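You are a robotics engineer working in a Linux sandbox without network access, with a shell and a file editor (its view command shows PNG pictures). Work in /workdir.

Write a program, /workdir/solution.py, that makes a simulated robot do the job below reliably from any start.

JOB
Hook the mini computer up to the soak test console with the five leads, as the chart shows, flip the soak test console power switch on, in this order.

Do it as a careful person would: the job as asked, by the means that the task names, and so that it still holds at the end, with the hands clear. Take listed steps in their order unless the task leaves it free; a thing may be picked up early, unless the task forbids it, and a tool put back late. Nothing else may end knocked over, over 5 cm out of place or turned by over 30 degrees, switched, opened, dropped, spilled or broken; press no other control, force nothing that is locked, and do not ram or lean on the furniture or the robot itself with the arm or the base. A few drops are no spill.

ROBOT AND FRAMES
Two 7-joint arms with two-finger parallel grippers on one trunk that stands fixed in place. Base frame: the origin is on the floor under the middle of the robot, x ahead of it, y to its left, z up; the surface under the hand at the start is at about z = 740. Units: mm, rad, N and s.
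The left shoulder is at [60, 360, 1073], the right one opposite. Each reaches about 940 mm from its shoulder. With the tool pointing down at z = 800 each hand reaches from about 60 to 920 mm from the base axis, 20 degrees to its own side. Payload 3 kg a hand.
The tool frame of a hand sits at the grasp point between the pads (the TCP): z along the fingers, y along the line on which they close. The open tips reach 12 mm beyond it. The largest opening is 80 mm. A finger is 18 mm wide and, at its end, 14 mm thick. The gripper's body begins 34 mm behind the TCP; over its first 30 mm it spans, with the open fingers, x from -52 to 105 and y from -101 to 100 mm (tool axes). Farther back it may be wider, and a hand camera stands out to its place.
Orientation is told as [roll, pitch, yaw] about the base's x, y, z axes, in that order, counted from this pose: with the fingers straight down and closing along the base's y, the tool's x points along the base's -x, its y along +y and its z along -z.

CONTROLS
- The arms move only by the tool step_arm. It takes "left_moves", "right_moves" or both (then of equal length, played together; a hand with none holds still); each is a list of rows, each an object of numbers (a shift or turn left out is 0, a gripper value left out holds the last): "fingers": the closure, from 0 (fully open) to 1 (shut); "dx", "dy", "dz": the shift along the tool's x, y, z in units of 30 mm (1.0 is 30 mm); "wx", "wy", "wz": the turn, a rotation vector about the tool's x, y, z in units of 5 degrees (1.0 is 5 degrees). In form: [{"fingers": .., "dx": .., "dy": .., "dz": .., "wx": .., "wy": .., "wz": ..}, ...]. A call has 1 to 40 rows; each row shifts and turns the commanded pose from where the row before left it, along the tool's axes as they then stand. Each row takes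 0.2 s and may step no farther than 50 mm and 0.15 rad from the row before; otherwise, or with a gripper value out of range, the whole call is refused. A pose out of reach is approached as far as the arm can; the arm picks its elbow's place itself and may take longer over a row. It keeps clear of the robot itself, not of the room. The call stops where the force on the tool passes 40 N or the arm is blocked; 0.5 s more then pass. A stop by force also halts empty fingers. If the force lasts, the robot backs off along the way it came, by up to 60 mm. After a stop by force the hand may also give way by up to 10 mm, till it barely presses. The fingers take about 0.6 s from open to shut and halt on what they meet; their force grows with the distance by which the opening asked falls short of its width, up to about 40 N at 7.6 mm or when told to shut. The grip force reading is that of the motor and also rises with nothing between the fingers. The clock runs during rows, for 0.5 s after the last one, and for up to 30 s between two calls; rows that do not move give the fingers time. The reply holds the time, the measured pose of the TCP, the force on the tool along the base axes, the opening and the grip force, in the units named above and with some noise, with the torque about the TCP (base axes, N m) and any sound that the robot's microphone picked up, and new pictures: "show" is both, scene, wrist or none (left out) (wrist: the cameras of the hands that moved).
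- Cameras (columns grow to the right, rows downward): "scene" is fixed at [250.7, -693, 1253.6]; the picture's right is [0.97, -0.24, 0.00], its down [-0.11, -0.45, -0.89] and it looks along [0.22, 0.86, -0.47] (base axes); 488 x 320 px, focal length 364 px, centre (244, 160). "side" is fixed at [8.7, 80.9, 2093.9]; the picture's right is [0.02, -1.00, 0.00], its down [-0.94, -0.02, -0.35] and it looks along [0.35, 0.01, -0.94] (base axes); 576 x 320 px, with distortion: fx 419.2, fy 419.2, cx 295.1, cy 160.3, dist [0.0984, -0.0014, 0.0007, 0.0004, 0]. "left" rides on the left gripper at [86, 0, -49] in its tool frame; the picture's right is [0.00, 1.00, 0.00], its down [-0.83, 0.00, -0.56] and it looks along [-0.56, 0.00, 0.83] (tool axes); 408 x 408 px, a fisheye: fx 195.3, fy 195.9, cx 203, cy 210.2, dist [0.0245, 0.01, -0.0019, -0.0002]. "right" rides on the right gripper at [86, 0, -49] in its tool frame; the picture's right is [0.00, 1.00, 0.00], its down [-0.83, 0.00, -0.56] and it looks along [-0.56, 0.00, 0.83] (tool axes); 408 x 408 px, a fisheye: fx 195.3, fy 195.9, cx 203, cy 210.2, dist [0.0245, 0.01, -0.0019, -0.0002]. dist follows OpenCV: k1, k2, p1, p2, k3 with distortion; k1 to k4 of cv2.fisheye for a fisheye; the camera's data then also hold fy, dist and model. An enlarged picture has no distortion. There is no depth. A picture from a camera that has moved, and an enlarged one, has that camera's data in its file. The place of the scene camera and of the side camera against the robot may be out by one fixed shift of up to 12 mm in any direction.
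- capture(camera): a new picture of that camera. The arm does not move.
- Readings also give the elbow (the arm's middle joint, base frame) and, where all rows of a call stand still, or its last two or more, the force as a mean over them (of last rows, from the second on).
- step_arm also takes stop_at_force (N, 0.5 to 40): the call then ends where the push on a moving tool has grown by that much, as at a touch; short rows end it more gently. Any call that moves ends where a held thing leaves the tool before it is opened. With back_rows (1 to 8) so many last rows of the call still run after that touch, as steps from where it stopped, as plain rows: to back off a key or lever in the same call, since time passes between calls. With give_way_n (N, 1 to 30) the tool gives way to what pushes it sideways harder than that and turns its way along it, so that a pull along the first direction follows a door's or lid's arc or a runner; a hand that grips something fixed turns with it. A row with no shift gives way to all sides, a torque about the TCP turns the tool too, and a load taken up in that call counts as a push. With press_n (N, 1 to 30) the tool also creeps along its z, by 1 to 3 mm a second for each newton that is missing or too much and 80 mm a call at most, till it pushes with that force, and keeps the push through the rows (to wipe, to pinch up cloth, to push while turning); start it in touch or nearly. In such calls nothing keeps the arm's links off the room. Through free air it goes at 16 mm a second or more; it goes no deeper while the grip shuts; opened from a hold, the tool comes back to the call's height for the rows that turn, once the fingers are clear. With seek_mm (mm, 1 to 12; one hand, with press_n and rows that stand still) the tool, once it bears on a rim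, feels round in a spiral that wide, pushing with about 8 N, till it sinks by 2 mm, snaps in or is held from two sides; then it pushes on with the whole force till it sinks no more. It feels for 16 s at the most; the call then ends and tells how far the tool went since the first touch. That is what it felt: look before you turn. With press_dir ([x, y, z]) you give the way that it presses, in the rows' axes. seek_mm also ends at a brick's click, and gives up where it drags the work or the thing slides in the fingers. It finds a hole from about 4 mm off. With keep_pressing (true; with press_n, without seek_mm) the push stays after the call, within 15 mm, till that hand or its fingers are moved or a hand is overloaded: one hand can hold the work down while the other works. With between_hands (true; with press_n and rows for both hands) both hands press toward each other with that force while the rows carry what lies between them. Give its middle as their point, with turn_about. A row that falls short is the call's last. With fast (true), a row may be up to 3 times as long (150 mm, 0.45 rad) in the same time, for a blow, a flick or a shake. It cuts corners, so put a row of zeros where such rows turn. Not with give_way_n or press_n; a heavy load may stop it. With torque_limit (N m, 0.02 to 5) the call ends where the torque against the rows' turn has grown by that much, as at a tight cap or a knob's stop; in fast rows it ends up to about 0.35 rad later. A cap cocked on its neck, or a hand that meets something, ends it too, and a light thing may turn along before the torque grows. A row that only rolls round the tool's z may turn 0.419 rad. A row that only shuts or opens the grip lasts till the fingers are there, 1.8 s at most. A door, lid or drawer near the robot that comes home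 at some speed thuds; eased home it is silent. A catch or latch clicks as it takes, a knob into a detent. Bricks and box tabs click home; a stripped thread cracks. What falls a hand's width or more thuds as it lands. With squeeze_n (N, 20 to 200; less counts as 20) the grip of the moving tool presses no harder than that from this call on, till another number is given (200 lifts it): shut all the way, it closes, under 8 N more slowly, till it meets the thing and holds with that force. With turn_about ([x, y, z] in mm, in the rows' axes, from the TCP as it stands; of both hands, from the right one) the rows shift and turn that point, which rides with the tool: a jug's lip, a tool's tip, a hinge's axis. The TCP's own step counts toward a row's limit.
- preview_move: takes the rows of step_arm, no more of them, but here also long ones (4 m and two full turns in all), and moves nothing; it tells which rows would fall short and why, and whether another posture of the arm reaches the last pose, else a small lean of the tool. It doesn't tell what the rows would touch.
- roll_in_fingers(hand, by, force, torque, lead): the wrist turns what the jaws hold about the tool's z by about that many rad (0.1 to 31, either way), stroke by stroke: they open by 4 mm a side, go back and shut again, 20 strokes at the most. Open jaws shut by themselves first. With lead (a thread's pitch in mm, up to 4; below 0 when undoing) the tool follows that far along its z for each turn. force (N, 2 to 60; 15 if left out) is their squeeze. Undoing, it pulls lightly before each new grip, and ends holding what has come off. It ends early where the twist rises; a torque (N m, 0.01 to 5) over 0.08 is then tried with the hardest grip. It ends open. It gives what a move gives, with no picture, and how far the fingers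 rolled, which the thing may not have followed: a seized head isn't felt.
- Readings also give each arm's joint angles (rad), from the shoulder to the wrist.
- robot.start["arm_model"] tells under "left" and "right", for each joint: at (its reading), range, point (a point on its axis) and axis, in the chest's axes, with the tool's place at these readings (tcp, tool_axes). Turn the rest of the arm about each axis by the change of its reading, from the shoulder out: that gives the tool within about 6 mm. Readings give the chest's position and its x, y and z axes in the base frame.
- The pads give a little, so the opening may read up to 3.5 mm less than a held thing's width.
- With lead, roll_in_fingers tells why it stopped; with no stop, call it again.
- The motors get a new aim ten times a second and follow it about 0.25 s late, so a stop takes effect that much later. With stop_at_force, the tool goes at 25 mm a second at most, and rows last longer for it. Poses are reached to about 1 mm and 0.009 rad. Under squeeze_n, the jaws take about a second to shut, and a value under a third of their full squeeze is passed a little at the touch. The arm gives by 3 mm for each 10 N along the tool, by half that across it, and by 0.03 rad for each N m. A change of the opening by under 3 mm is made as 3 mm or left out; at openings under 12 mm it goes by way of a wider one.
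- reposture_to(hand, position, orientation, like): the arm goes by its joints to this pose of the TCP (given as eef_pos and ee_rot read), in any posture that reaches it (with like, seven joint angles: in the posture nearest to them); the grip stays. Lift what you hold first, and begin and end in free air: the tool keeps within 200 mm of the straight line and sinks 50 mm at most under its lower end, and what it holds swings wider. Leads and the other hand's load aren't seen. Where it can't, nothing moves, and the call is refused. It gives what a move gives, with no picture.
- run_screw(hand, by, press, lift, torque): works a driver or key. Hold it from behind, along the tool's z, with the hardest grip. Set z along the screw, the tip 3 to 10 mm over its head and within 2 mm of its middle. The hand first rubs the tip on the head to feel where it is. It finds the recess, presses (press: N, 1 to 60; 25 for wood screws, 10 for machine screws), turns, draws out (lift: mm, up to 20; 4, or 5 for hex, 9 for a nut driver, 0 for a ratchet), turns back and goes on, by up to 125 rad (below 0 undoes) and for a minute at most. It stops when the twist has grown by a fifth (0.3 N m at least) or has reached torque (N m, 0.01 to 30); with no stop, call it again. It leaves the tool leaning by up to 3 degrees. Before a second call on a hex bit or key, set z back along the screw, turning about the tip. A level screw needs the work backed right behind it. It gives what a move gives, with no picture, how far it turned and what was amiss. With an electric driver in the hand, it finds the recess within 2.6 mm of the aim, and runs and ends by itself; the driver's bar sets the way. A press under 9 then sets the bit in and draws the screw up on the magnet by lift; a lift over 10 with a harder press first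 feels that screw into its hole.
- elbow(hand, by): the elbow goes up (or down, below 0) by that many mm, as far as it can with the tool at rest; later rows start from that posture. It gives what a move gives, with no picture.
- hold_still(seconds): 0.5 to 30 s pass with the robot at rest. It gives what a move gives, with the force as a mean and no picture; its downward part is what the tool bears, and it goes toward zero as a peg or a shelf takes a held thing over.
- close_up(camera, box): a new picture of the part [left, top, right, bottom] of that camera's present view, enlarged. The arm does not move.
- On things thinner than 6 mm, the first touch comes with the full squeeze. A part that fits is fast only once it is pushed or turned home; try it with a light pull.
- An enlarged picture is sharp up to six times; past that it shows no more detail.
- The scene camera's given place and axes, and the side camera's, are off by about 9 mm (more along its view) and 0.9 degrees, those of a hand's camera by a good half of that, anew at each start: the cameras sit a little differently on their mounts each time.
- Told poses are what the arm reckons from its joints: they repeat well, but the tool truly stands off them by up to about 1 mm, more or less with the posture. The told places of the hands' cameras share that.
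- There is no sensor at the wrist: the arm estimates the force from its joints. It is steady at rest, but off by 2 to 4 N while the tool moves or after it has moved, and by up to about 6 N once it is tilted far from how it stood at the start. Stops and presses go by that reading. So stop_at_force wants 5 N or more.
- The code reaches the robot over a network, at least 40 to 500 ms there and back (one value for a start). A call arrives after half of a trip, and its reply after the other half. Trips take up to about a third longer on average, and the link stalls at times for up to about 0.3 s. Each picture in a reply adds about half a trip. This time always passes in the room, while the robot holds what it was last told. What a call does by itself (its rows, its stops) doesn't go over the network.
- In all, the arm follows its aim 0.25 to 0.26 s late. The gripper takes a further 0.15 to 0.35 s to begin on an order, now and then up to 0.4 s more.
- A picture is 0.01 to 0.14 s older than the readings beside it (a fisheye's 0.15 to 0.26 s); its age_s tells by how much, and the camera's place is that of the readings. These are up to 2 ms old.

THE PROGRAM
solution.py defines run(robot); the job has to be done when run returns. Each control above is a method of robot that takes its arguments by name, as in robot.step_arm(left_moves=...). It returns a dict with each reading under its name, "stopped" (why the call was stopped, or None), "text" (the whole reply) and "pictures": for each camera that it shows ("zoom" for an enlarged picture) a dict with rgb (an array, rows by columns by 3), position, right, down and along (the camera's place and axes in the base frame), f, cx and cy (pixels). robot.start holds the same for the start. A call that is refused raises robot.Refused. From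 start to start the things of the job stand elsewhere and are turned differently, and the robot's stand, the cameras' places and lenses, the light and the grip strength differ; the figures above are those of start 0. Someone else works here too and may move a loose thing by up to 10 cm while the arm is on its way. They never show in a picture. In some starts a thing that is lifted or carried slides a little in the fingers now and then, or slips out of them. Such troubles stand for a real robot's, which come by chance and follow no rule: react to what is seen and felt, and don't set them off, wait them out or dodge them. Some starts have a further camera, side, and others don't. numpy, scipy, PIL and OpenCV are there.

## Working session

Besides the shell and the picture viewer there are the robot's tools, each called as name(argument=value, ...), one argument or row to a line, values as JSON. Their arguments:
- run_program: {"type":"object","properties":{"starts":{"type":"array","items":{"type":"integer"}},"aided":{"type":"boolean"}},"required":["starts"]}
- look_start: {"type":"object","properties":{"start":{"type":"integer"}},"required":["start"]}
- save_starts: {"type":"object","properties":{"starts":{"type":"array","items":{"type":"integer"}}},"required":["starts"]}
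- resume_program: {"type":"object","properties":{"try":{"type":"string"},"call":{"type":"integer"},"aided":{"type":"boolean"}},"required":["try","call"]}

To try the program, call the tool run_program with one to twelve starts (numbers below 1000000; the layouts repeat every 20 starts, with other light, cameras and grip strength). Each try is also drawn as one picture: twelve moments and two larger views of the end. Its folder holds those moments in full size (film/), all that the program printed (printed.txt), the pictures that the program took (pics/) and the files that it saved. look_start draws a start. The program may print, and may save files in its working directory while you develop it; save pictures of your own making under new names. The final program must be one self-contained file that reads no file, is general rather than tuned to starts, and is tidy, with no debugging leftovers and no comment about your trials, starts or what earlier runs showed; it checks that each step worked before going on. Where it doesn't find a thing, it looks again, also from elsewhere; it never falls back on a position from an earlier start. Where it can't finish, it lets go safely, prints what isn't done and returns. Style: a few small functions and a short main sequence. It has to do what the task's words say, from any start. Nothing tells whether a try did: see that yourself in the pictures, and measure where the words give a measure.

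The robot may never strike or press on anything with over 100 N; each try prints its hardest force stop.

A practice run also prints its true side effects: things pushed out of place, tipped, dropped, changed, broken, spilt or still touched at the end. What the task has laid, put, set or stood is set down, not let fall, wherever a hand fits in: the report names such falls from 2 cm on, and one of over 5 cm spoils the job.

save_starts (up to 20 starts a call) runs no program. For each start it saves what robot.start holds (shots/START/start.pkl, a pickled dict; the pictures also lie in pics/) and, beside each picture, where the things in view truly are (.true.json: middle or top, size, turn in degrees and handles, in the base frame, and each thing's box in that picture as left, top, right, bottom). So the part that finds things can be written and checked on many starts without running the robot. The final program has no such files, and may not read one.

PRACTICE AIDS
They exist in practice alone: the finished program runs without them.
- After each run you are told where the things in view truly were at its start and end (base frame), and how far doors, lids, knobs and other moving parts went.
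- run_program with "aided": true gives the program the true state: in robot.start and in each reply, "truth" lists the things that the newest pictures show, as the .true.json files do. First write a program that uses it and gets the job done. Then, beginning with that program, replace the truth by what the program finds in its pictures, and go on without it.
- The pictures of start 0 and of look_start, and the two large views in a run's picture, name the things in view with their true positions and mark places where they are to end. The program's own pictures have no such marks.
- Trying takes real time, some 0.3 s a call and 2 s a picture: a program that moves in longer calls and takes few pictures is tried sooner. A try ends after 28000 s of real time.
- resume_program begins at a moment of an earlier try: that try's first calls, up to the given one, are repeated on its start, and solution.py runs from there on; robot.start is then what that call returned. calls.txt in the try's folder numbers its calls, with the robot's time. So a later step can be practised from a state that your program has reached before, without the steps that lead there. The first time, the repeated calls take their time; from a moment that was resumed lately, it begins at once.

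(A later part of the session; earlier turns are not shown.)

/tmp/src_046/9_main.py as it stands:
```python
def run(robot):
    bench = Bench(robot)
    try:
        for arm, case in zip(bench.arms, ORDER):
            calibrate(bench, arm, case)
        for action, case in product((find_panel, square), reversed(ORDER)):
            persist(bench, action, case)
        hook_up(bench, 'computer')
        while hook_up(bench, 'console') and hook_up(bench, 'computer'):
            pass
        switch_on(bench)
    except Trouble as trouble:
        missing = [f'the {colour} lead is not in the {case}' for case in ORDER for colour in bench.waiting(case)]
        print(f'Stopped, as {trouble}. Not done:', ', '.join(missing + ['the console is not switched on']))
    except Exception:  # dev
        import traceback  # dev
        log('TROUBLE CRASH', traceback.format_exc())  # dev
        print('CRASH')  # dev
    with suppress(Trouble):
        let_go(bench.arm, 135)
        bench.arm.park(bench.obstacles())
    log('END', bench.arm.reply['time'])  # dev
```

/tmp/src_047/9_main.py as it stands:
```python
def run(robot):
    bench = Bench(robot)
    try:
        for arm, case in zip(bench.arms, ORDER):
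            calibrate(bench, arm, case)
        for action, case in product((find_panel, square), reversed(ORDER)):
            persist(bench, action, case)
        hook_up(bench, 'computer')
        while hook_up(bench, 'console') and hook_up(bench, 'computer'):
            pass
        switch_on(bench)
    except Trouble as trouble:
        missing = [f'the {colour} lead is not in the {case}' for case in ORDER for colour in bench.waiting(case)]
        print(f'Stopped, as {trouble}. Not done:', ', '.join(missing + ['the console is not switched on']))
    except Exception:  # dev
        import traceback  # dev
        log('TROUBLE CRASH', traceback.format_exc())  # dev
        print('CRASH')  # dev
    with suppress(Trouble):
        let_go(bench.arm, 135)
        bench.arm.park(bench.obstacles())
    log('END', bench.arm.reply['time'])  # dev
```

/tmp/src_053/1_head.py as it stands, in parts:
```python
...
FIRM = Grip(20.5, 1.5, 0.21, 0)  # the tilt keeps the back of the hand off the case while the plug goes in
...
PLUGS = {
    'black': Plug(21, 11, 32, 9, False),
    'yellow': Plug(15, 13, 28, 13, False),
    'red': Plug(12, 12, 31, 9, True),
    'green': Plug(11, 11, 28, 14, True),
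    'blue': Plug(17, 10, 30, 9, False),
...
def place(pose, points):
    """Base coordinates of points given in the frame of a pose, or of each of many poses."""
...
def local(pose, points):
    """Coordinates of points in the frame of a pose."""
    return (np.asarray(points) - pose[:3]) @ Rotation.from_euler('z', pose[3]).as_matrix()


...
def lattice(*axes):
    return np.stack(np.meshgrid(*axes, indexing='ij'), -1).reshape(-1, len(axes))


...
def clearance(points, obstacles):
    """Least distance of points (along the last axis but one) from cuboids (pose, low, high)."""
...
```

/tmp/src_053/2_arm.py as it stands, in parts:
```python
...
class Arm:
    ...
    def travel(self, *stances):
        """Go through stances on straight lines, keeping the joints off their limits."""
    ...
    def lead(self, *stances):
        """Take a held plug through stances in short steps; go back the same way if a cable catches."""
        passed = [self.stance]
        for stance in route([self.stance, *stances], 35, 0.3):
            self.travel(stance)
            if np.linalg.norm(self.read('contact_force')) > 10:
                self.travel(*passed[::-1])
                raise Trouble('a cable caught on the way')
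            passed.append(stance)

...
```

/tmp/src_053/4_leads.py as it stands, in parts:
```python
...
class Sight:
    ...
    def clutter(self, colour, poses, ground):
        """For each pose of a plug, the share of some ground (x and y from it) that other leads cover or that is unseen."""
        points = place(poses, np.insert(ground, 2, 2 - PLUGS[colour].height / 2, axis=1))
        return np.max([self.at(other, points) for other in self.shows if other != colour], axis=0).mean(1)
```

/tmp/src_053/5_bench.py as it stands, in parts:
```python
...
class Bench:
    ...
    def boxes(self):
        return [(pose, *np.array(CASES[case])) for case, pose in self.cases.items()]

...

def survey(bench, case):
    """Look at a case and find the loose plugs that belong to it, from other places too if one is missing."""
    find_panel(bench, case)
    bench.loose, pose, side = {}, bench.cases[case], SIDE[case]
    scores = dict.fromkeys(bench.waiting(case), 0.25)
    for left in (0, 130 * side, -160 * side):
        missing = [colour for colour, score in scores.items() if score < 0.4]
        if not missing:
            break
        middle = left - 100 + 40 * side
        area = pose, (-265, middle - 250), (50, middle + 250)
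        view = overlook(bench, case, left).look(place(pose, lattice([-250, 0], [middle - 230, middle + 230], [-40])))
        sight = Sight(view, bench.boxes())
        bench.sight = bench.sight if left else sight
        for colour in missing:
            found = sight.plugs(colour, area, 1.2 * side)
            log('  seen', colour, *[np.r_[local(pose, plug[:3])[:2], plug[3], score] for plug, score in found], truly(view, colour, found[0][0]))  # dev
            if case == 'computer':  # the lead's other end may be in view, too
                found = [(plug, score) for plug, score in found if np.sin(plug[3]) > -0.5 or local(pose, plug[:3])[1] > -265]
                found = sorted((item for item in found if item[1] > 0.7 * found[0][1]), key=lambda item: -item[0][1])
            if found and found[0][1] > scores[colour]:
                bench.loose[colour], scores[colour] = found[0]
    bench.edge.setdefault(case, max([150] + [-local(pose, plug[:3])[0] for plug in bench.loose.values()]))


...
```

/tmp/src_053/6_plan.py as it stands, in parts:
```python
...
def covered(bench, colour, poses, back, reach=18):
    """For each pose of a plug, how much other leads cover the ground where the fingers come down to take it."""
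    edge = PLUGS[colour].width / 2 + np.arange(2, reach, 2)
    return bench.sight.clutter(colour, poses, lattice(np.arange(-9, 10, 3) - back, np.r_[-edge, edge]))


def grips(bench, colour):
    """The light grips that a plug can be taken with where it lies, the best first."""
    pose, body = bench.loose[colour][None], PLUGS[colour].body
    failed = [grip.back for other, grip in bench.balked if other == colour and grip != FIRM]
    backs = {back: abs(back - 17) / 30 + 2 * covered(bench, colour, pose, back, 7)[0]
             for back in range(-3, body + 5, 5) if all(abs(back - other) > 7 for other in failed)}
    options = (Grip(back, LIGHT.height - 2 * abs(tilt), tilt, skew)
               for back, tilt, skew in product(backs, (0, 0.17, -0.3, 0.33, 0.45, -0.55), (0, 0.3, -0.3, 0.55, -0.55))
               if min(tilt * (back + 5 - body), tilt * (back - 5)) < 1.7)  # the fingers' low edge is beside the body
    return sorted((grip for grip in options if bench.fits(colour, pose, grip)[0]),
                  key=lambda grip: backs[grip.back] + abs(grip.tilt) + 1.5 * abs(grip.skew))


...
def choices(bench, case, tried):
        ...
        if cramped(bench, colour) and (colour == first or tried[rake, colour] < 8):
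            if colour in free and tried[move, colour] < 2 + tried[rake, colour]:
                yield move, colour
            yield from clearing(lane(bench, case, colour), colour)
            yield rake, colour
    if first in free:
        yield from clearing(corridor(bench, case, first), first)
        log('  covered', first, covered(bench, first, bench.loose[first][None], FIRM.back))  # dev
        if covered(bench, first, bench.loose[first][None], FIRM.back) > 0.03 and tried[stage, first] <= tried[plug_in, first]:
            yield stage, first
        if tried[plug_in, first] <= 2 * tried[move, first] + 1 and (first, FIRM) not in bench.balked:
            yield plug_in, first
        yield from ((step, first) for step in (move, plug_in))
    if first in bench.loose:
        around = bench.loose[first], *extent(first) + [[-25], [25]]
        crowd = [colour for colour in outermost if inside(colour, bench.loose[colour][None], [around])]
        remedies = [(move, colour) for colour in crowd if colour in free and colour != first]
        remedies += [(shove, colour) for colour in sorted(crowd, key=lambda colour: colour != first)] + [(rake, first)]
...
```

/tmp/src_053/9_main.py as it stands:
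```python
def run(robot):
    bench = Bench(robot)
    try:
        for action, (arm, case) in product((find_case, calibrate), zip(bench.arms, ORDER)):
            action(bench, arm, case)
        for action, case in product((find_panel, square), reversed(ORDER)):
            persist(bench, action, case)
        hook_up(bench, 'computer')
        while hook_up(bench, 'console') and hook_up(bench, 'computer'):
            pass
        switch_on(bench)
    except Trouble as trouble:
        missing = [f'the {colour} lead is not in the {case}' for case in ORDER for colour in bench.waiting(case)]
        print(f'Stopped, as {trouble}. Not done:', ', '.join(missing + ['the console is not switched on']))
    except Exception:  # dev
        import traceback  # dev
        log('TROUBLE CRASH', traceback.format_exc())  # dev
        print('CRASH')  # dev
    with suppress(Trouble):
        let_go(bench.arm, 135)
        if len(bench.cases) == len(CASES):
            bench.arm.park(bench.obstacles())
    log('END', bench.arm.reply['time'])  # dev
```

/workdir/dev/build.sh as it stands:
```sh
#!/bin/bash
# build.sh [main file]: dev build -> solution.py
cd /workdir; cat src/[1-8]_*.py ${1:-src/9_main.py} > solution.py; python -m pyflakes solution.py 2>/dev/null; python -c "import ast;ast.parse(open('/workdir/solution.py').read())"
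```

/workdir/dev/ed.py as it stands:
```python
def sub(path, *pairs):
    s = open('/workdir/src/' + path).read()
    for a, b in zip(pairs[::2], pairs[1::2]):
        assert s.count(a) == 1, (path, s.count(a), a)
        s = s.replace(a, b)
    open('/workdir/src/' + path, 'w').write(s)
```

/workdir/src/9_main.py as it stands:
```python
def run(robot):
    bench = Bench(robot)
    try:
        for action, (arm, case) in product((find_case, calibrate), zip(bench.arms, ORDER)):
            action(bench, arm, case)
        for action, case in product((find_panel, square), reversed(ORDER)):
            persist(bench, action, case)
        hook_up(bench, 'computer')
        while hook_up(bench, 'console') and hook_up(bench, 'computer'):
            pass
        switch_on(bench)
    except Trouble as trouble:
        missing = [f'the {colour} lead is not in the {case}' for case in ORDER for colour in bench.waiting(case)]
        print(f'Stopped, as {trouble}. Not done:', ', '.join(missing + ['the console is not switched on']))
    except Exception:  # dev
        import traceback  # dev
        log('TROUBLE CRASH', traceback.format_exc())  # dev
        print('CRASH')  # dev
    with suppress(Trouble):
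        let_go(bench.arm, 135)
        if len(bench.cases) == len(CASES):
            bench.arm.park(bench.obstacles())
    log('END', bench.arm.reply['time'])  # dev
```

View /workdir/v/a.png

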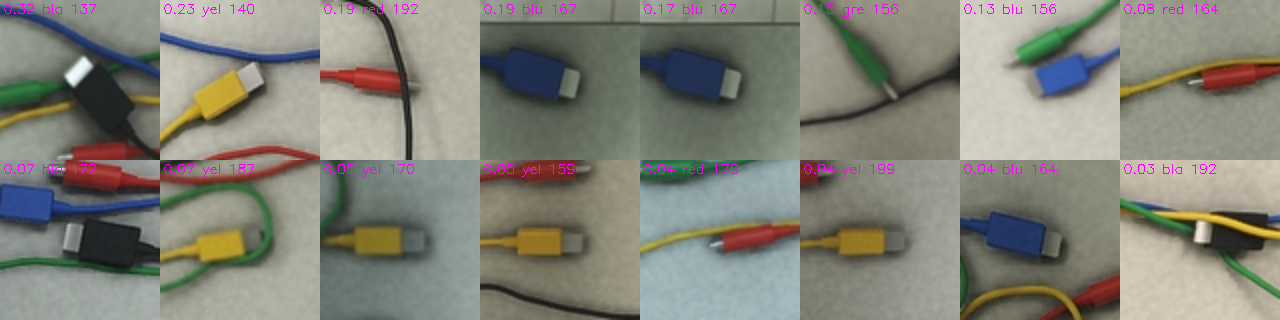

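```bash
cd /workdir; cat > /tmp/e.py <<'EOF'
import sys; sys.path.insert(0,'dev')
from ed import sub
sub('2_arm.py',
'''        """Take a held plug through stances in short steps; go back the same way if a cable catches."""
''','''        """Take a held plug through stances in short steps; if a cable catches, go back the same way but not down."""
''',
"""                self.travel(*passed[::-1])
""","""                self.travel(*[back for back in passed[::-1] if back[2] > passed[-1][2] - 3])
""")
sub('5_bench.py',
"""            if case == 'computer':  # the lead's other end may be in view, too
                found = [(plug, score) for plug, score in found if np.sin(plug[3]) > -0.5 or local(pose, plug[:3])[1] > -265]
                found = sorted((item for item in found if item[1] > 0.7 * found[0][1]), key=lambda item: -item[0][1])
""","""            found = this_end(bench, case, found)
""",
'''def survey(bench, case):
''','''def this_end(bench, case, found):
    """Of some likenesses of a plug, those that can be the lead's end for a case: the likeliest first."""
    others = [box for box in bench.boxes() if box[0] is not bench.cases[case]]
    found = [(plug, score) for plug, score in found if clearance(place(plug, [[9, 0, 0]]), others) > 0]
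    if case == 'console':
        return found
    found = [(plug, score) for plug, score in found
             if np.sin(plug[3]) > -0.5 or local(bench.cases[case], plug[:3])[1] > -265]
    return sorted((item for item in found if item[1] > 0.7 * found[0][1]), key=lambda item: -item[0][1])


def survey(bench, case):
''')
sub('6_plan.py',
'''def grips(bench, colour):
''','''def tangled(bench, colour):
    """Whether other leads lie where the fingers come down to take a plug firmly, or run across its front."""
    pose, plug = bench.loose[colour][None], PLUGS[colour]
    beside = lattice(np.arange(-14, plug.tip + 5, 2), plug.width / 2 + np.array([4, 7]))
    crossed = all(bench.sight.clutter(colour, pose, beside * [1, side])[0] > 0.06 for side in (-1, 1))
    return crossed or covered(bench, colour, pose, FIRM.back)[0] > 0.03


def grips(bench, colour):
''',
"""        if covered(bench, first, bench.loose[first][None], FIRM.back) > 0.03 and tried[stage, first] <= tried[plug_in, first]:
""","""        if tangled(bench, first) and tried[stage, first] <= tried[plug_in, first]:
""")
EOF
python /tmp/e.py; cat > /tmp/dark.py <<'EOF'
def run(robot):
    def shot(tag):
        out = []
        for cam in robot.start['pictures']:
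            rgb = robot.capture(camera=cam)['pictures'][cam]['rgb'].astype(float)
            m = rgb[100:300, 100:300]
            out.append((cam, round(m.mean(), 1), round(cv2.blur(m, (15, 15)).std((0, 1)).mean(), 2), int(rgb.max())))
        print(tag, out)
    shot('start')
    for _ in range(4):
        robot.hold_still(seconds=30)
    shot('later')
    robot.step_arm(left_moves=[{'dz': 1, 'dx': 0.5}] * 8, right_moves=[{'dz': 1, 'dx': 0.5}] * 8)
    shot('down')
    robot.step_arm(left_moves=[{'dz': -1, 'dy': 1}] * 12, right_moves=[{'dz': -1, 'dy': -1}] * 12)
    shot('aside')
    z = robot.close_up(camera='left', box=[100, 50, 300, 250])['pictures']['zoom']['rgb']
    print(z.mean(), z.std(), z.max())
EOF
bash dev/build.sh /tmp/dark.py
```

```text
(no output)
```

run_program(
  starts=[190],
  aided=true,
)

```text
start 190: the program ran to its end; ended at 133 s after 23 calls; force stops 0; side effects: none; picture: runs/054_start190/film.png
truly, at the start (base frame, mm): red power lead middle [358.0, 123.0, 745.0]; red power plug middle [349.0, 358.0, 746.0], turned 1.0 degrees; red power plug middle [393.0, -110.0, 747.0], turned -163.0 degrees; black video lead middle [437.0, 174.0, 742.0]; black video plug middle [438.0, 413.0, 745.0], turned 0.0 degrees; black video plug middle [436.0, -64.0, 745.0], turned 180.0 degrees; blue usb lead middle [288.0, 33.0, 742.0]; blue usb plug middle [272.0, 270.0, 745.0], turned 4.0 degrees; blue usb plug middle [303.0, -204.0, 745.0], turned -176.0 degrees; yellow network lead middle [377.0, 25.0, 743.0]; yellow network plug middle [390.0, 259.0, 746.0], turned 1.0 degrees; yellow network plug middle [366.0, -212.0, 746.0], turned 179.0 degrees; green sound lead middle [350.0, 181.0, 743.0]; green sound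 plug middle [398.0, 411.0, 745.0], turned -8.0 degrees; green sound plug middle [315.0, -49.0, 745.0], turned -179.0 degrees; soak test console power switch middle [505.0, -116.0, 839.0], turned to -0.0 degrees (shut 0.0, open 26.0)
truly, at the end (base frame, mm): red power lead middle [358.0, 123.0, 745.0]; red power plug middle [349.0, 358.0, 746.0], turned 1.0 degrees; red power plug middle [393.0, -110.0, 747.0], turned -163.0 degrees; black video lead middle [437.0, 174.0, 742.0]; black video plug middle [438.0, 413.0, 745.0], turned 0.0 degrees; black video plug middle [436.0, -64.0, 745.0], turned 180.0 degrees; blue usb lead middle [288.0, 33.0, 742.0]; blue usb plug middle [272.0, 270.0, 745.0], turned 4.0 degrees; blue usb plug middle [303.0, -204.0, 745.0], turned -176.0 degrees; yellow network lead middle [377.0, 25.0, 743.0]; yellow network plug middle [390.0, 259.0, 746.0], turned 1.0 degrees; yellow network plug middle [366.0, -212.0, 746.0], turned 179.0 degrees; green sound lead middle [350.0, 181.0, 743.0]; green sound plug middle [398.0, 411.0, 745.0], turned -8.0 degrees; green sound plug middle [315.0, -49.0, 745.0], turned -179.0 degrees; soak test console power switch middle [505.0, -116.0, 839.0], turned to -0.0 degrees (shut 0.0, open 26.0)
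truly, parts that move: soak test console power switch turns from 0 (shut) to 26 (open) degrees: -0 at the start, -0 to -0 on the way, -0 at the end
start [('scene', np.float64(17.9), np.float64(0.6), 200), ('right', np.float64(18.6), np.float64(1.0), 25), ('left', np.float64(16.7), np.float64(0.19), 21), ('side', np.float64(19.0), np.float64(0.33), 27)]
later [('scene', np.float64(18.0), np.float64(0.62), 204), ('right', np.float64(19.2), np.float64(1.01), 26), ('left', np.float64(18.7), np.float64(0.2), 23), ('side', np.float64(19.0), np.float64(0.32), 26)]
down [('scene', np.float64(18.0), np.float64(0.59), 32), ('right', np.float64(19.0), np.float64(1.0), 26), ('left', np.float64(19.7), np.float64(0.21), 24), ('side', np.float64(19.0), np.float64(0.35), 27)]
aside [('scene', np.float64(18.0), np.float64(0.62), 31), ('right', np.float64(19.9), np.float64(1.03), 27), ('left', np.float64(18.1), np.float64(0.2), 22), ('side', np.float64(19.0), np.float64(0.35), 75)]
19.33938869665513 1.225623921283474 23
```

```bash
cd /workdir; bash dev/build.sh; cp -r src /tmp/src_055
```

```text
(no output)
```

run_program(
  starts=[187,192,199,201,204,213,202,207,218,210,212,217],
  aided=true,
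)

```text
start 187: the program ran to its end; ended at 1401 s after 833 calls; force stops 6, the hardest at 44 N; side effects: none; picture: runs/055_start187/film.png
truly, at the start (base frame, mm): red power lead middle [381.0, 174.0, 743.0]; red power plug middle [395.0, 410.0, 746.0], turned -7.0 degrees; red power plug middle [368.0, -62.0, 746.0], turned 178.0 degrees; black video lead middle [430.0, 169.0, 743.0]; black video plug middle [440.0, 405.0, 745.0], turned -3.0 degrees; black video plug middle [416.0, -66.0, 745.0], turned 177.0 degrees; blue usb lead middle [270.0, 135.0, 742.0]; blue usb plug middle [282.0, 372.0, 745.0], turned -3.0 degrees; blue usb plug middle [258.0, -103.0, 745.0], turned 177.0 degrees; yellow network lead middle [450.0, 74.0, 743.0]; yellow network plug middle [463.0, 304.0, 746.0], turned -14.0 degrees; yellow network plug middle [483.0, -158.0, 747.0], turned -172.0 degrees; green sound lead middle [393.0, 267.0, 743.0]; green sound plug middle [425.0, 502.0, 745.0], turned -5.0 degrees; green sound plug middle [389.0, 36.0, 746.0], turned -165.0 degrees; soak test console power switch middle [504.0, -59.0, 839.0], turned to -0.0 degrees (shut 0.0, open 26.0)
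truly, at the end (base frame, mm): red power lead middle [384.0, 252.0, 758.0]; red power plug middle [484.0, 414.0, 782.0], turned -89.0 degrees; red power plug middle [483.0, 108.0, 782.0], turned -91.0 degrees; black video lead middle [376.0, 248.0, 758.0]; black video plug middle [482.0, 381.0, 781.0], turned -90.0 degrees; black video plug middle [482.0, 143.0, 782.0], turned -89.0 degrees; blue usb lead middle [384.0, 156.0, 764.0]; blue usb plug middle [483.0, 310.0, 782.0], turned -90.0 degrees; blue usb plug middle [483.0, 5.0, 782.0], turned -90.0 degrees; yellow network lead middle [389.0, 144.0, 758.0]; yellow network plug middle [486.0, 278.0, 782.0], turned -91.0 degrees; yellow network plug middle [486.0, 39.0, 782.0], turned -89.0 degrees; green sound lead middle [378.0, 108.0, 758.0]; green sound plug middle [487.0, 218.0, 782.0], turned -90.0 degrees; green sound plug middle [487.0, -29.0, 782.0], turned -90.0 degrees; soak test console power switch middle [535.0, -61.0, 839.0], turned to 26.0 degrees (shut 0.0, open 26.0)
truly, parts that move: soak test console power switch turns from 0 (shut) to 26 (open) degrees: -0 at the start, -0 to 26 on the way, 26 at the end

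start 192: the program ran to its end; ended at 2500 s after 1604 calls; force stops 9, the hardest at 44 N; side effects: none; picture: runs/055_start192/film.png
truly, at the start (base frame, mm): red power lead middle [304.0, 106.0, 742.0]; red power plug middle [357.0, 335.0, 746.0], turned -14.0 degrees; red power plug middle [261.0, -127.0, 746.0], turned 169.0 degrees; black video lead middle [380.0, 166.0, 744.0]; black video plug middle [420.0, 399.0, 745.0], turned -10.0 degrees; black video plug middle [323.0, -64.0, 748.0], turned 162.0 degrees; blue usb lead middle [291.0, 217.0, 744.0]; blue usb plug middle [333.0, 446.0, 745.0], turned -14.0 degrees; blue usb plug middle [306.0, -10.0, 746.0], turned -157.0 degrees; yellow network lead middle [414.0, 69.0, 743.0]; yellow network plug middle [395.0, 306.0, 747.0], turned 7.0 degrees; yellow network plug middle [431.0, -169.0, 746.0], turned -176.0 degrees; green sound lead middle [312.0, 93.0, 744.0]; green sound plug middle [288.0, 326.0, 746.0], turned -6.0 degrees; green sound plug middle [350.0, -139.0, 745.0], turned -175.0 degrees; soak test console power switch middle [527.0, -70.0, 839.0], turned to -0.0 degrees (shut 0.0, open 26.0)
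truly, at the end (base frame, mm): red power lead middle [410.0, 261.0, 755.0]; red power plug middle [483.0, 439.0, 781.0], turned -88.0 degrees; red power plug middle [484.0, 99.0, 782.0], turned -90.0 degrees; black video lead middle [425.0, 304.0, 755.0]; black video plug middle [482.0, 404.0, 782.0], turned -86.0 degrees; black video plug middle [482.0, 135.0, 781.0], turned -92.0 degrees; blue usb lead middle [405.0, 170.0, 758.0]; blue usb plug middle [483.0, 336.0, 782.0], turned -90.0 degrees; blue usb plug middle [483.0, -4.0, 782.0], turned -90.0 degrees; yellow network lead middle [401.0, 186.0, 759.0]; yellow network plug middle [486.0, 303.0, 782.0], turned -91.0 degrees; yellow network plug middle [486.0, 31.0, 782.0], turned -91.0 degrees; green sound lead middle [402.0, 121.0, 763.0]; green sound plug middle [486.0, 244.0, 782.0], turned -90.0 degrees; green sound plug middle [486.0, -38.0, 782.0], turned -90.0 degrees; soak test console power switch middle [535.0, -70.0, 839.0], turned to 26.0 degrees (shut 0.0, open 26.0)
truly, parts that move: soak test console power switch turns from 0 (shut) to 26 (open) degrees: -0 at the start, -0 to 26 on the way, 26 at the end

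start 199: the program ran to its end; ended at 1617 s after 1008 calls; force stops 3, the hardest at 44 N; side effects: none; picture: runs/055_start199/film.png
truly, at the start (base frame, mm): red power lead middle [481.0, -64.0, 743.0]; red power plug middle [454.0, 170.0, 746.0], turned 3.0 degrees; red power plug middle [506.0, -298.0, 746.0], turned -175.0 degrees; black video lead middle [536.0, 124.0, 742.0]; black video plug middle [553.0, 361.0, 745.0], turned -4.0 degrees; black video plug middle [519.0, -114.0, 745.0], turned 175.0 degrees; blue usb lead middle [367.0, 73.0, 742.0]; blue usb plug middle [358.0, 311.0, 745.0], turned 2.0 degrees; blue usb plug middle [377.0, -164.0, 745.0], turned -178.0 degrees; yellow network lead middle [500.0, 35.0, 743.0]; yellow network plug middle [492.0, 274.0, 746.0], turned 0.0 degrees; yellow network plug middle [521.0, -201.0, 747.0], turned -168.0 degrees; green sound lead middle [410.0, -10.0, 742.0]; green sound plug middle [409.0, 229.0, 745.0], turned 0.0 degrees; green sound plug middle [411.0, -249.0, 745.0], turned -180.0 degrees; soak test console power switch middle [613.0, -153.0, 839.0], turned to -0.0 degrees (shut 0.0, open 26.0)
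truly, at the end (base frame, mm): red power lead middle [501.0, 151.0, 758.0]; red power plug middle [583.0, 335.0, 781.0], turned -88.0 degrees; red power plug middle [584.0, 10.0, 782.0], turned -89.0 degrees; black video lead middle [501.0, 139.0, 757.0]; black video plug middle [582.0, 302.0, 782.0], turned -90.0 degrees; black video plug middle [582.0, 46.0, 782.0], turned -89.0 degrees; blue usb lead middle [489.0, 77.0, 791.0]; blue usb plug middle [583.0, 232.0, 782.0], turned -89.0 degrees; blue usb plug middle [583.0, -92.0, 782.0], turned -92.0 degrees; yellow network lead middle [493.0, 88.0, 774.0]; yellow network plug middle [586.0, 200.0, 782.0], turned -92.0 degrees; yellow network plug middle [586.0, -57.0, 782.0], turned -91.0 degrees; green sound lead middle [478.0, 5.0, 760.0]; green sound plug middle [587.0, 140.0, 782.0], turned -90.0 degrees; green sound plug middle [587.0, -126.0, 782.0], turned -90.0 degrees; soak test console power switch middle [635.0, -158.0, 839.0], turned to 26.0 degrees (shut 0.0, open 26.0)
truly, parts that move: soak test console power switch turns from 0 (shut) to 26 (open) degrees: -0 at the start, -0 to 26 on the way, 26 at the end

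start 201: the program ran to its end; ended at 1455 s after 798 calls; force stops 3, the hardest at 44 N; side effects: none; picture: runs/055_start201/film.png
truly, at the start (base frame, mm): red power lead middle [384.0, 24.0, 742.0]; red power plug middle [430.0, 257.0, 746.0], turned -11.0 degrees; red power plug middle [338.0, -210.0, 746.0], turned 169.0 degrees; black video lead middle [477.0, 165.0, 742.0]; black video plug middle [488.0, 403.0, 745.0], turned -2.0 degrees; black video plug middle [467.0, -74.0, 745.0], turned 178.0 degrees; blue usb lead middle [329.0, 202.0, 742.0]; blue usb plug middle [345.0, 439.0, 745.0], turned -4.0 degrees; blue usb plug middle [314.0, -35.0, 745.0], turned 176.0 degrees; yellow network lead middle [442.0, 87.0, 742.0]; yellow network plug middle [438.0, 325.0, 746.0], turned 1.0 degrees; yellow network plug middle [447.0, -152.0, 746.0], turned -179.0 degrees; green sound lead middle [373.0, 170.0, 742.0]; green sound plug middle [386.0, 409.0, 745.0], turned -3.0 degrees; green sound plug middle [354.0, -68.0, 745.0], turned 173.0 degrees; soak test console power switch middle [566.0, -127.0, 839.0], turned to -0.0 degrees (shut 0.0, open 26.0)
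truly, at the end (base frame, mm): red power lead middle [439.0, 217.0, 765.0]; red power plug middle [534.0, 361.0, 782.0], turned -90.0 degrees; red power plug middle [533.0, 45.0, 781.0], turned -91.0 degrees; black video lead middle [425.0, 210.0, 757.0]; black video plug middle [532.0, 326.0, 781.0], turned -88.0 degrees; black video plug middle [532.0, 81.0, 781.0], turned -90.0 degrees; blue usb lead middle [436.0, 97.0, 767.0]; blue usb plug middle [533.0, 257.0, 782.0], turned -90.0 degrees; blue usb plug middle [533.0, -57.0, 782.0], turned -91.0 degrees; yellow network lead middle [425.0, 101.0, 757.0]; yellow network plug middle [536.0, 224.0, 782.0], turned -90.0 degrees; yellow network plug middle [536.0, -22.0, 782.0], turned -90.0 degrees; green sound lead middle [427.0, 43.0, 760.0]; green sound plug middle [537.0, 165.0, 782.0], turned -90.0 degrees; green sound plug middle [537.0, -91.0, 782.0], turned -90.0 degrees; soak test console power switch middle [585.0, -123.0, 839.0], turned to 26.0 degrees (shut 0.0, open 26.0)
truly, parts that move: soak test console power switch turns from 0 (shut) to 26 (open) degrees: -0 at the start, -0 to 26 on the way, 26 at the end

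start 204: the program ran to its end; ended at 1298 s after 783 calls; force stops 3, the hardest at 48 N; side effects: none; picture: runs/055_start204/film.png
truly, at the start (base frame, mm): red power lead middle [570.0, 122.0, 742.0]; red power plug middle [566.0, 357.0, 746.0], turned 2.0 degrees; red power plug middle [579.0, -114.0, 746.0], turned -173.0 degrees; black video lead middle [606.0, 219.0, 742.0]; black video plug middle [596.0, 453.0, 745.0], turned -1.0 degrees; black video plug middle [615.0, -16.0, 745.0], turned -180.0 degrees; blue usb lead middle [432.0, 105.0, 742.0]; blue usb plug middle [413.0, 342.0, 745.0], turned 4.0 degrees; blue usb plug middle [450.0, -131.0, 745.0], turned -176.0 degrees; yellow network lead middle [548.0, 184.0, 742.0]; yellow network plug middle [551.0, 423.0, 746.0], turned 0.0 degrees; yellow network plug middle [549.0, -55.0, 746.0], turned 180.0 degrees; green sound lead middle [462.0, 223.0, 742.0]; green sound plug middle [464.0, 462.0, 745.0], turned 0.0 degrees; green sound plug middle [461.0, -15.0, 745.0], turned 180.0 degrees; soak test console power switch middle [662.0, -68.0, 839.0], turned to -0.0 degrees (shut 0.0, open 26.0)
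truly, at the end (base frame, mm): red power lead middle [544.0, 257.0, 757.0]; red power plug middle [634.0, 427.0, 782.0], turned -89.0 degrees; red power plug middle [633.0, 97.0, 781.0], turned -91.0 degrees; black video lead middle [523.0, 262.0, 758.0]; black video plug middle [632.0, 393.0, 781.0], turned -90.0 degrees; black video plug middle [632.0, 133.0, 782.0], turned -90.0 degrees; blue usb lead middle [541.0, 154.0, 765.0]; blue usb plug middle [633.0, 322.0, 782.0], turned -88.0 degrees; blue usb plug middle [633.0, -6.0, 782.0], turned -90.0 degrees; yellow network lead middle [533.0, 170.0, 758.0]; yellow network plug middle [636.0, 290.0, 782.0], turned -89.0 degrees; yellow network plug middle [636.0, 29.0, 782.0], turned -90.0 degrees; green sound lead middle [531.0, 100.0, 760.0]; green sound plug middle [637.0, 231.0, 782.0], turned -90.0 degrees; green sound plug middle [637.0, -40.0, 782.0], turned -90.0 degrees; soak test console power switch middle [685.0, -72.0, 839.0], turned to 26.0 degrees (shut 0.0, open 26.0)
truly, parts that move: soak test console power switch turns from 0 (shut) to 26 (open) degrees: -0 at the start, -0 to 26 on the way, 26 at the end

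start 213: the program ran to its end; ended at 1350 s after 757 calls; force stops 7, the hardest at 44 N; side effects: none; picture: runs/055_start213/film.png
truly, at the start (base frame, mm): red power lead middle [395.0, -48.0, 743.0]; red power plug middle [361.0, 185.0, 746.0], turned 9.0 degrees; red power plug middle [444.0, -279.0, 746.0], turned -166.0 degrees; black video lead middle [412.0, 53.0, 742.0]; black video plug middle [396.0, 289.0, 745.0], turned 4.0 degrees; black video plug middle [468.0, -174.0, 745.0], turned -154.0 degrees; blue usb lead middle [296.0, 43.0, 742.0]; blue usb plug middle [257.0, 269.0, 745.0], turned 5.0 degrees; blue usb plug middle [323.0, -184.0, 745.0], turned 170.0 degrees; yellow network lead middle [390.0, -70.0, 743.0]; yellow network plug middle [389.0, 168.0, 747.0], turned 0.0 degrees; yellow network plug middle [397.0, -310.0, 746.0], turned 180.0 degrees; green sound lead middle [292.0, -51.0, 743.0]; green sound plug middle [311.0, 186.0, 745.0], turned -6.0 degrees; green sound plug middle [272.0, -287.0, 745.0], turned 175.0 degrees; soak test console power switch middle [520.0, -231.0, 839.0], turned to -0.0 degrees (shut 0.0, open 26.0)
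truly, at the end (base frame, mm): red power lead middle [393.0, 108.0, 764.0]; red power plug middle [484.0, 277.0, 782.0], turned -89.0 degrees; red power plug middle [483.0, -60.0, 782.0], turned -92.0 degrees; black video lead middle [378.0, 105.0, 756.0]; black video plug middle [482.0, 243.0, 782.0], turned -90.0 degrees; black video plug middle [482.0, -25.0, 781.0], turned -90.0 degrees; blue usb lead middle [392.0, 3.0, 764.0]; blue usb plug middle [483.0, 173.0, 782.0], turned -89.0 degrees; blue usb plug middle [481.0, -163.0, 782.0], turned -91.0 degrees; yellow network lead middle [377.0, 1.0, 757.0]; yellow network plug middle [486.0, 140.0, 782.0], turned -89.0 degrees; yellow network plug middle [484.0, -128.0, 782.0], turned -91.0 degrees; green sound lead middle [379.0, -57.0, 759.0]; green sound plug middle [487.0, 81.0, 782.0], turned -90.0 degrees; green sound plug middle [484.0, -197.0, 782.0], turned -91.0 degrees; soak test console power switch middle [531.0, -230.0, 839.0], turned to 26.0 degrees (shut 0.0, open 26.0)
truly, parts that move: soak test console power switch turns from 0 (shut) to 26 (open) degrees: -0 at the start, -0 to 26 on the way, 26 at the end

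start 202: the program ran to its end; ended at 1568 s after 879 calls; force stops 1, the hardest at 44 N; side effects: none; picture: runs/055_start202/film.png
truly, at the start (base frame, mm): red power lead middle [371.0, 54.0, 742.0]; red power plug middle [368.0, 291.0, 746.0], turned 1.0 degrees; red power plug middle [374.0, -184.0, 746.0], turned -179.0 degrees; black video lead middle [434.0, 51.0, 743.0]; black video plug middle [431.0, 288.0, 745.0], turned 0.0 degrees; black video plug middle [461.0, -184.0, 746.0], turned -167.0 degrees; blue usb lead middle [282.0, 12.0, 743.0]; blue usb plug middle [296.0, 248.0, 749.0], turned -5.0 degrees; blue usb plug middle [280.0, -226.0, 745.0], turned 180.0 degrees; yellow network lead middle [424.0, -37.0, 744.0]; yellow network plug middle [404.0, 198.0, 747.0], turned 4.0 degrees; yellow network plug middle [442.0, -272.0, 746.0], turned -175.0 degrees; green sound lead middle [301.0, 146.0, 742.0]; green sound plug middle [297.0, 384.0, 745.0], turned 0.0 degrees; green sound plug middle [302.0, -91.0, 745.0], turned -180.0 degrees; soak test console power switch middle [520.0, -177.0, 839.0], turned to -0.0 degrees (shut 0.0, open 26.0)
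truly, at the end (base frame, mm): red power lead middle [386.0, 151.0, 757.0]; red power plug middle [484.0, 305.0, 782.0], turned -89.0 degrees; red power plug middle [483.0, -4.0, 782.0], turned -92.0 degrees; black video lead middle [370.0, 143.0, 759.0]; black video plug middle [482.0, 271.0, 782.0], turned -90.0 degrees; black video plug middle [482.0, 31.0, 782.0], turned -89.0 degrees; blue usb lead middle [383.0, 44.0, 766.0]; blue usb plug middle [483.0, 200.0, 782.0], turned -88.0 degrees; blue usb plug middle [483.0, -107.0, 781.0], turned -91.0 degrees; yellow network lead middle [375.0, 41.0, 756.0]; yellow network plug middle [486.0, 168.0, 782.0], turned -89.0 degrees; yellow network plug middle [486.0, -73.0, 782.0], turned -90.0 degrees; green sound lead middle [376.0, -9.0, 762.0]; green sound plug middle [487.0, 109.0, 782.0], turned -90.0 degrees; green sound plug middle [487.0, -141.0, 782.0], turned -90.0 degrees; soak test console power switch middle [535.0, -173.0, 839.0], turned to 26.0 degrees (shut 0.0, open 26.0)
truly, parts that move: soak test console power switch turns from 0 (shut) to 26 (open) degrees: -0 at the start, -0 to 26 on the way, 26 at the end

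start 207: the program ran to its end; ended at 1780 s after 1014 calls; force stops 6, the hardest at 48 N; side effects: none; picture: runs/055_start207/film.png
truly, at the start (base frame, mm): red power lead middle [381.0, 174.0, 743.0]; red power plug middle [395.0, 410.0, 746.0], turned -7.0 degrees; red power plug middle [368.0, -62.0, 746.0], turned 178.0 degrees; black video lead middle [430.0, 169.0, 743.0]; black video plug middle [440.0, 404.0, 745.0], turned -3.0 degrees; black video plug middle [416.0, -66.0, 745.0], turned 177.0 degrees; blue usb lead middle [270.0, 135.0, 742.0]; blue usb plug middle [282.0, 372.0, 745.0], turned -3.0 degrees; blue usb plug middle [258.0, -103.0, 745.0], turned 177.0 degrees; yellow network lead middle [450.0, 74.0, 743.0]; yellow network plug middle [464.0, 303.0, 746.0], turned -13.0 degrees; yellow network plug middle [483.0, -158.0, 747.0], turned -172.0 degrees; green sound lead middle [394.0, 266.0, 744.0]; green sound plug middle [424.0, 500.0, 745.0], turned -3.0 degrees; green sound plug middle [388.0, 33.0, 746.0], turned -167.0 degrees; soak test console power switch middle [504.0, -59.0, 839.0], turned to -0.0 degrees (shut 0.0, open 26.0)
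truly, at the end (base frame, mm): red power lead middle [362.0, 237.0, 760.0]; red power plug middle [453.0, 386.0, 782.0], turned -81.0 degrees; red power plug middle [483.0, 107.0, 782.0], turned -90.0 degrees; black video lead middle [369.0, 206.0, 758.0]; black video plug middle [457.0, 352.0, 781.0], turned -82.0 degrees; black video plug middle [482.0, 142.0, 782.0], turned -90.0 degrees; blue usb lead middle [370.0, 136.0, 762.0]; blue usb plug middle [468.0, 283.0, 782.0], turned -81.0 degrees; blue usb plug middle [483.0, 4.0, 782.0], turned -90.0 degrees; yellow network lead middle [384.0, 113.0, 757.0]; yellow network plug middle [475.0, 251.0, 782.0], turned -83.0 degrees; yellow network plug middle [486.0, 38.0, 782.0], turned -89.0 degrees; green sound lead middle [377.0, 101.0, 757.0]; green sound plug middle [485.0, 193.0, 782.0], turned -82.0 degrees; green sound plug middle [487.0, -30.0, 782.0], turned -90.0 degrees; soak test console power switch middle [535.0, -62.0, 839.0], turned to 26.0 degrees (shut 0.0, open 26.0)
truly, parts that move: soak test console power switch turns from 0 (shut) to 26 (open) degrees: -0 at the start, -0 to 26 on the way, 26 at the end

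start 218: the program ran to its end; ended at 1228 s after 831 calls; force stops 3, the hardest at 40 N; side effects: none; picture: runs/055_start218/film.png
truly, at the start (base frame, mm): red power lead middle [407.0, 61.0, 743.0]; red power plug middle [351.0, 287.0, 753.0], turned 26.0 degrees; red power plug middle [423.0, -176.0, 746.0], turned -177.0 degrees; black video lead middle [489.0, 155.0, 742.0]; black video plug middle [496.0, 393.0, 745.0], turned -2.0 degrees; black video plug middle [481.0, -84.0, 745.0], turned 177.0 degrees; blue usb lead middle [332.0, 83.0, 742.0]; blue usb plug middle [345.0, 320.0, 745.0], turned -3.0 degrees; blue usb plug middle [320.0, -154.0, 745.0], turned 177.0 degrees; yellow network lead middle [461.0, 63.0, 742.0]; yellow network plug middle [465.0, 301.0, 746.0], turned -2.0 degrees; yellow network plug middle [460.0, -176.0, 746.0], turned 179.0 degrees; green sound lead middle [391.0, 215.0, 742.0]; green sound plug middle [432.0, 450.0, 745.0], turned -10.0 degrees; green sound plug middle [350.0, -21.0, 745.0], turned 170.0 degrees; soak test console power switch middle [573.0, -120.0, 839.0], turned to -0.0 degrees (shut 0.0, open 26.0)
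truly, at the end (base frame, mm): red power lead middle [436.0, 211.0, 764.0]; red power plug middle [533.0, 372.0, 782.0], turned -89.0 degrees; red power plug middle [534.0, 57.0, 782.0], turned -91.0 degrees; black video lead middle [422.0, 210.0, 757.0]; black video plug middle [532.0, 338.0, 781.0], turned -90.0 degrees; black video plug middle [532.0, 92.0, 781.0], turned -90.0 degrees; blue usb lead middle [436.0, 108.0, 765.0]; blue usb plug middle [533.0, 268.0, 782.0], turned -90.0 degrees; blue usb plug middle [533.0, -46.0, 782.0], turned -90.0 degrees; yellow network lead middle [424.0, 107.0, 757.0]; yellow network plug middle [535.0, 235.0, 782.0], turned -89.0 degrees; yellow network plug middle [536.0, -11.0, 782.0], turned -90.0 degrees; green sound lead middle [427.0, 57.0, 761.0]; green sound plug middle [535.0, 176.0, 782.0], turned -90.0 degrees; green sound plug middle [537.0, -80.0, 782.0], turned -90.0 degrees; soak test console power switch middle [585.0, -112.0, 839.0], turned to 26.0 degrees (shut 0.0, open 26.0)
truly, parts that move: soak test console power switch turns from 0 (shut) to 26 (open) degrees: -0 at the start, -0 to 26 on the way, 26 at the end

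start 210: the program ran to its end; ended at 1068 s after 725 calls; force stops 1, the hardest at 40 N; side effects: none; picture: runs/055_start210/film.png
truly, at the start (base frame, mm): red power lead middle [358.0, 123.0, 745.0]; red power plug middle [349.0, 358.0, 746.0], turned 1.0 degrees; red power plug middle [393.0, -110.0, 747.0], turned -163.0 degrees; black video lead middle [437.0, 174.0, 742.0]; black video plug middle [438.0, 413.0, 745.0], turned 0.0 degrees; black video plug middle [436.0, -64.0, 745.0], turned 180.0 degrees; blue usb lead middle [288.0, 33.0, 742.0]; blue usb plug middle [272.0, 270.0, 745.0], turned 4.0 degrees; blue usb plug middle [303.0, -204.0, 745.0], turned -176.0 degrees; yellow network lead middle [377.0, 25.0, 743.0]; yellow network plug middle [390.0, 259.0, 746.0], turned 1.0 degrees; yellow network plug middle [366.0, -212.0, 746.0], turned 179.0 degrees; green sound lead middle [350.0, 181.0, 743.0]; green sound plug middle [398.0, 411.0, 745.0], turned -8.0 degrees; green sound plug middle [315.0, -49.0, 745.0], turned -179.0 degrees; soak test console power switch middle [505.0, -116.0, 839.0], turned to -0.0 degrees (shut 0.0, open 26.0)
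truly, at the end (base frame, mm): red power lead middle [391.0, 200.0, 764.0]; red power plug middle [483.0, 376.0, 782.0], turned -89.0 degrees; red power plug middle [484.0, 44.0, 782.0], turned 91.0 degrees; black video lead middle [377.0, 217.0, 757.0]; black video plug middle [482.0, 343.0, 781.0], turned -90.0 degrees; black video plug middle [482.0, 80.0, 782.0], turned -90.0 degrees; blue usb lead middle [331.0, 141.0, 751.0]; blue usb plug middle [483.0, 273.0, 782.0], turned -89.0 degrees; blue usb plug middle [301.0, -80.0, 745.0], turned -177.0 degrees; yellow network lead middle [419.0, 102.0, 761.0]; yellow network plug middle [486.0, 240.0, 782.0], turned -89.0 degrees; yellow network plug middle [491.0, -84.0, 748.0], turned -179.0 degrees; green sound lead middle [365.0, 88.0, 755.0]; green sound plug middle [487.0, 181.0, 782.0], turned -90.0 degrees; green sound plug middle [328.0, -120.0, 745.0], turned 165.0 degrees; soak test console power switch middle [533.0, -125.0, 839.0], turned to -0.0 degrees (shut 0.0, open 26.0)
truly, parts that move: soak test console power switch turns from 0 (shut) to 26 (open) degrees: -0 at the start, -0 to -0 on the way, -0 at the end
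Stopped, as no way is found to plug the yellow lead into the console. Not done: the yellow lead is not in the console, the blue lead is not in the console, the green lead is not in the console, the console is not switched on

start 212: the program ran to its end; ended at 1065 s after 712 calls; force stops 4, the hardest at 42 N; side effects: none; picture: runs/055_start212/film.png
truly, at the start (base frame, mm): red power lead middle [304.0, 106.0, 742.0]; red power plug middle [357.0, 335.0, 746.0], turned -14.0 degrees; red power plug middle [261.0, -127.0, 746.0], turned 169.0 degrees; black video lead middle [380.0, 166.0, 744.0]; black video plug middle [420.0, 399.0, 745.0], turned -10.0 degrees; black video plug middle [323.0, -64.0, 748.0], turned 162.0 degrees; blue usb lead middle [291.0, 217.0, 744.0]; blue usb plug middle [333.0, 446.0, 745.0], turned -14.0 degrees; blue usb plug middle [306.0, -10.0, 746.0], turned -157.0 degrees; yellow network lead middle [414.0, 69.0, 743.0]; yellow network plug middle [395.0, 306.0, 747.0], turned 7.0 degrees; yellow network plug middle [431.0, -169.0, 746.0], turned -176.0 degrees; green sound lead middle [312.0, 93.0, 744.0]; green sound plug middle [288.0, 326.0, 746.0], turned -6.0 degrees; green sound plug middle [350.0, -139.0, 745.0], turned -175.0 degrees; soak test console power switch middle [527.0, -70.0, 839.0], turned to -0.0 degrees (shut 0.0, open 26.0)
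truly, at the end (base frame, mm): red power lead middle [403.0, 254.0, 756.0]; red power plug middle [484.0, 439.0, 782.0], turned -88.0 degrees; red power plug middle [484.0, 99.0, 782.0], turned -90.0 degrees; black video lead middle [375.0, 269.0, 756.0]; black video plug middle [482.0, 406.0, 782.0], turned -90.0 degrees; black video plug middle [482.0, 136.0, 781.0], turned -91.0 degrees; blue usb lead middle [400.0, 172.0, 763.0]; blue usb plug middle [483.0, 336.0, 782.0], turned -89.0 degrees; blue usb plug middle [483.0, -4.0, 782.0], turned -91.0 degrees; yellow network lead middle [399.0, 154.0, 756.0]; yellow network plug middle [486.0, 303.0, 782.0], turned -89.0 degrees; yellow network plug middle [486.0, 31.0, 782.0], turned -89.0 degrees; green sound lead middle [400.0, 119.0, 762.0]; green sound plug middle [487.0, 244.0, 782.0], turned -90.0 degrees; green sound plug middle [487.0, -38.0, 782.0], turned -90.0 degrees; soak test console power switch middle [535.0, -70.0, 839.0], turned to 26.0 degrees (shut 0.0, open 26.0)
truly, parts that move: soak test console power switch turns from 0 (shut) to 26 (open) degrees: -0 at the start, -0 to 26 on the way, 26 at the end

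start 217: the program ran to its end; ended at 1409 s after 786 calls; force stops 4, the hardest at 46 N; side effects: none; picture: runs/055_start217/film.png
truly, at the start (base frame, mm): red power lead middle [399.0, -15.0, 744.0]; red power plug middle [332.0, 210.0, 746.0], turned 7.0 degrees; red power plug middle [439.0, -242.0, 746.0], turned 174.0 degrees; black video lead middle [401.0, 22.0, 743.0]; black video plug middle [436.0, 255.0, 745.0], turned -9.0 degrees; black video plug middle [369.0, -212.0, 745.0], turned 174.0 degrees; blue usb lead middle [270.0, -4.0, 742.0]; blue usb plug middle [280.0, 233.0, 745.0], turned -2.0 degrees; blue usb plug middle [260.0, -241.0, 745.0], turned 178.0 degrees; yellow network lead middle [369.0, -46.0, 743.0]; yellow network plug middle [405.0, 187.0, 747.0], turned -7.0 degrees; yellow network plug middle [338.0, -281.0, 746.0], turned 171.0 degrees; green sound lead middle [357.0, 187.0, 742.0]; green sound plug middle [388.0, 424.0, 745.0], turned -7.0 degrees; green sound plug middle [328.0, -51.0, 745.0], turned 173.0 degrees; soak test console power switch middle [525.0, -167.0, 839.0], turned to -0.0 degrees (shut 0.0, open 26.0)
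truly, at the end (base frame, mm): red power lead middle [389.0, 155.0, 764.0]; red power plug middle [484.0, 318.0, 782.0], turned 91.0 degrees; red power plug middle [484.0, 8.0, 782.0], turned 90.0 degrees; black video lead middle [374.0, 151.0, 756.0]; black video plug middle [482.0, 284.0, 782.0], turned -90.0 degrees; black video plug middle [482.0, 44.0, 782.0], turned -90.0 degrees; blue usb lead middle [385.0, 54.0, 763.0]; blue usb plug middle [483.0, 213.0, 782.0], turned -88.0 degrees; blue usb plug middle [483.0, -95.0, 782.0], turned -90.0 degrees; yellow network lead middle [376.0, 44.0, 758.0]; yellow network plug middle [486.0, 181.0, 782.0], turned -89.0 degrees; yellow network plug middle [486.0, -60.0, 782.0], turned -90.0 degrees; green sound lead middle [388.0, 28.0, 763.0]; green sound plug middle [487.0, 122.0, 782.0], turned -90.0 degrees; green sound plug middle [487.0, -129.0, 782.0], turned -90.0 degrees; soak test console power switch middle [535.0, -161.0, 839.0], turned to 26.0 degrees (shut 0.0, open 26.0)
truly, parts that move: soak test console power switch turns from 0 (shut) to 26 (open) degrees: -0 at the start, -0 to 26 on the way, 26 at the end
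```

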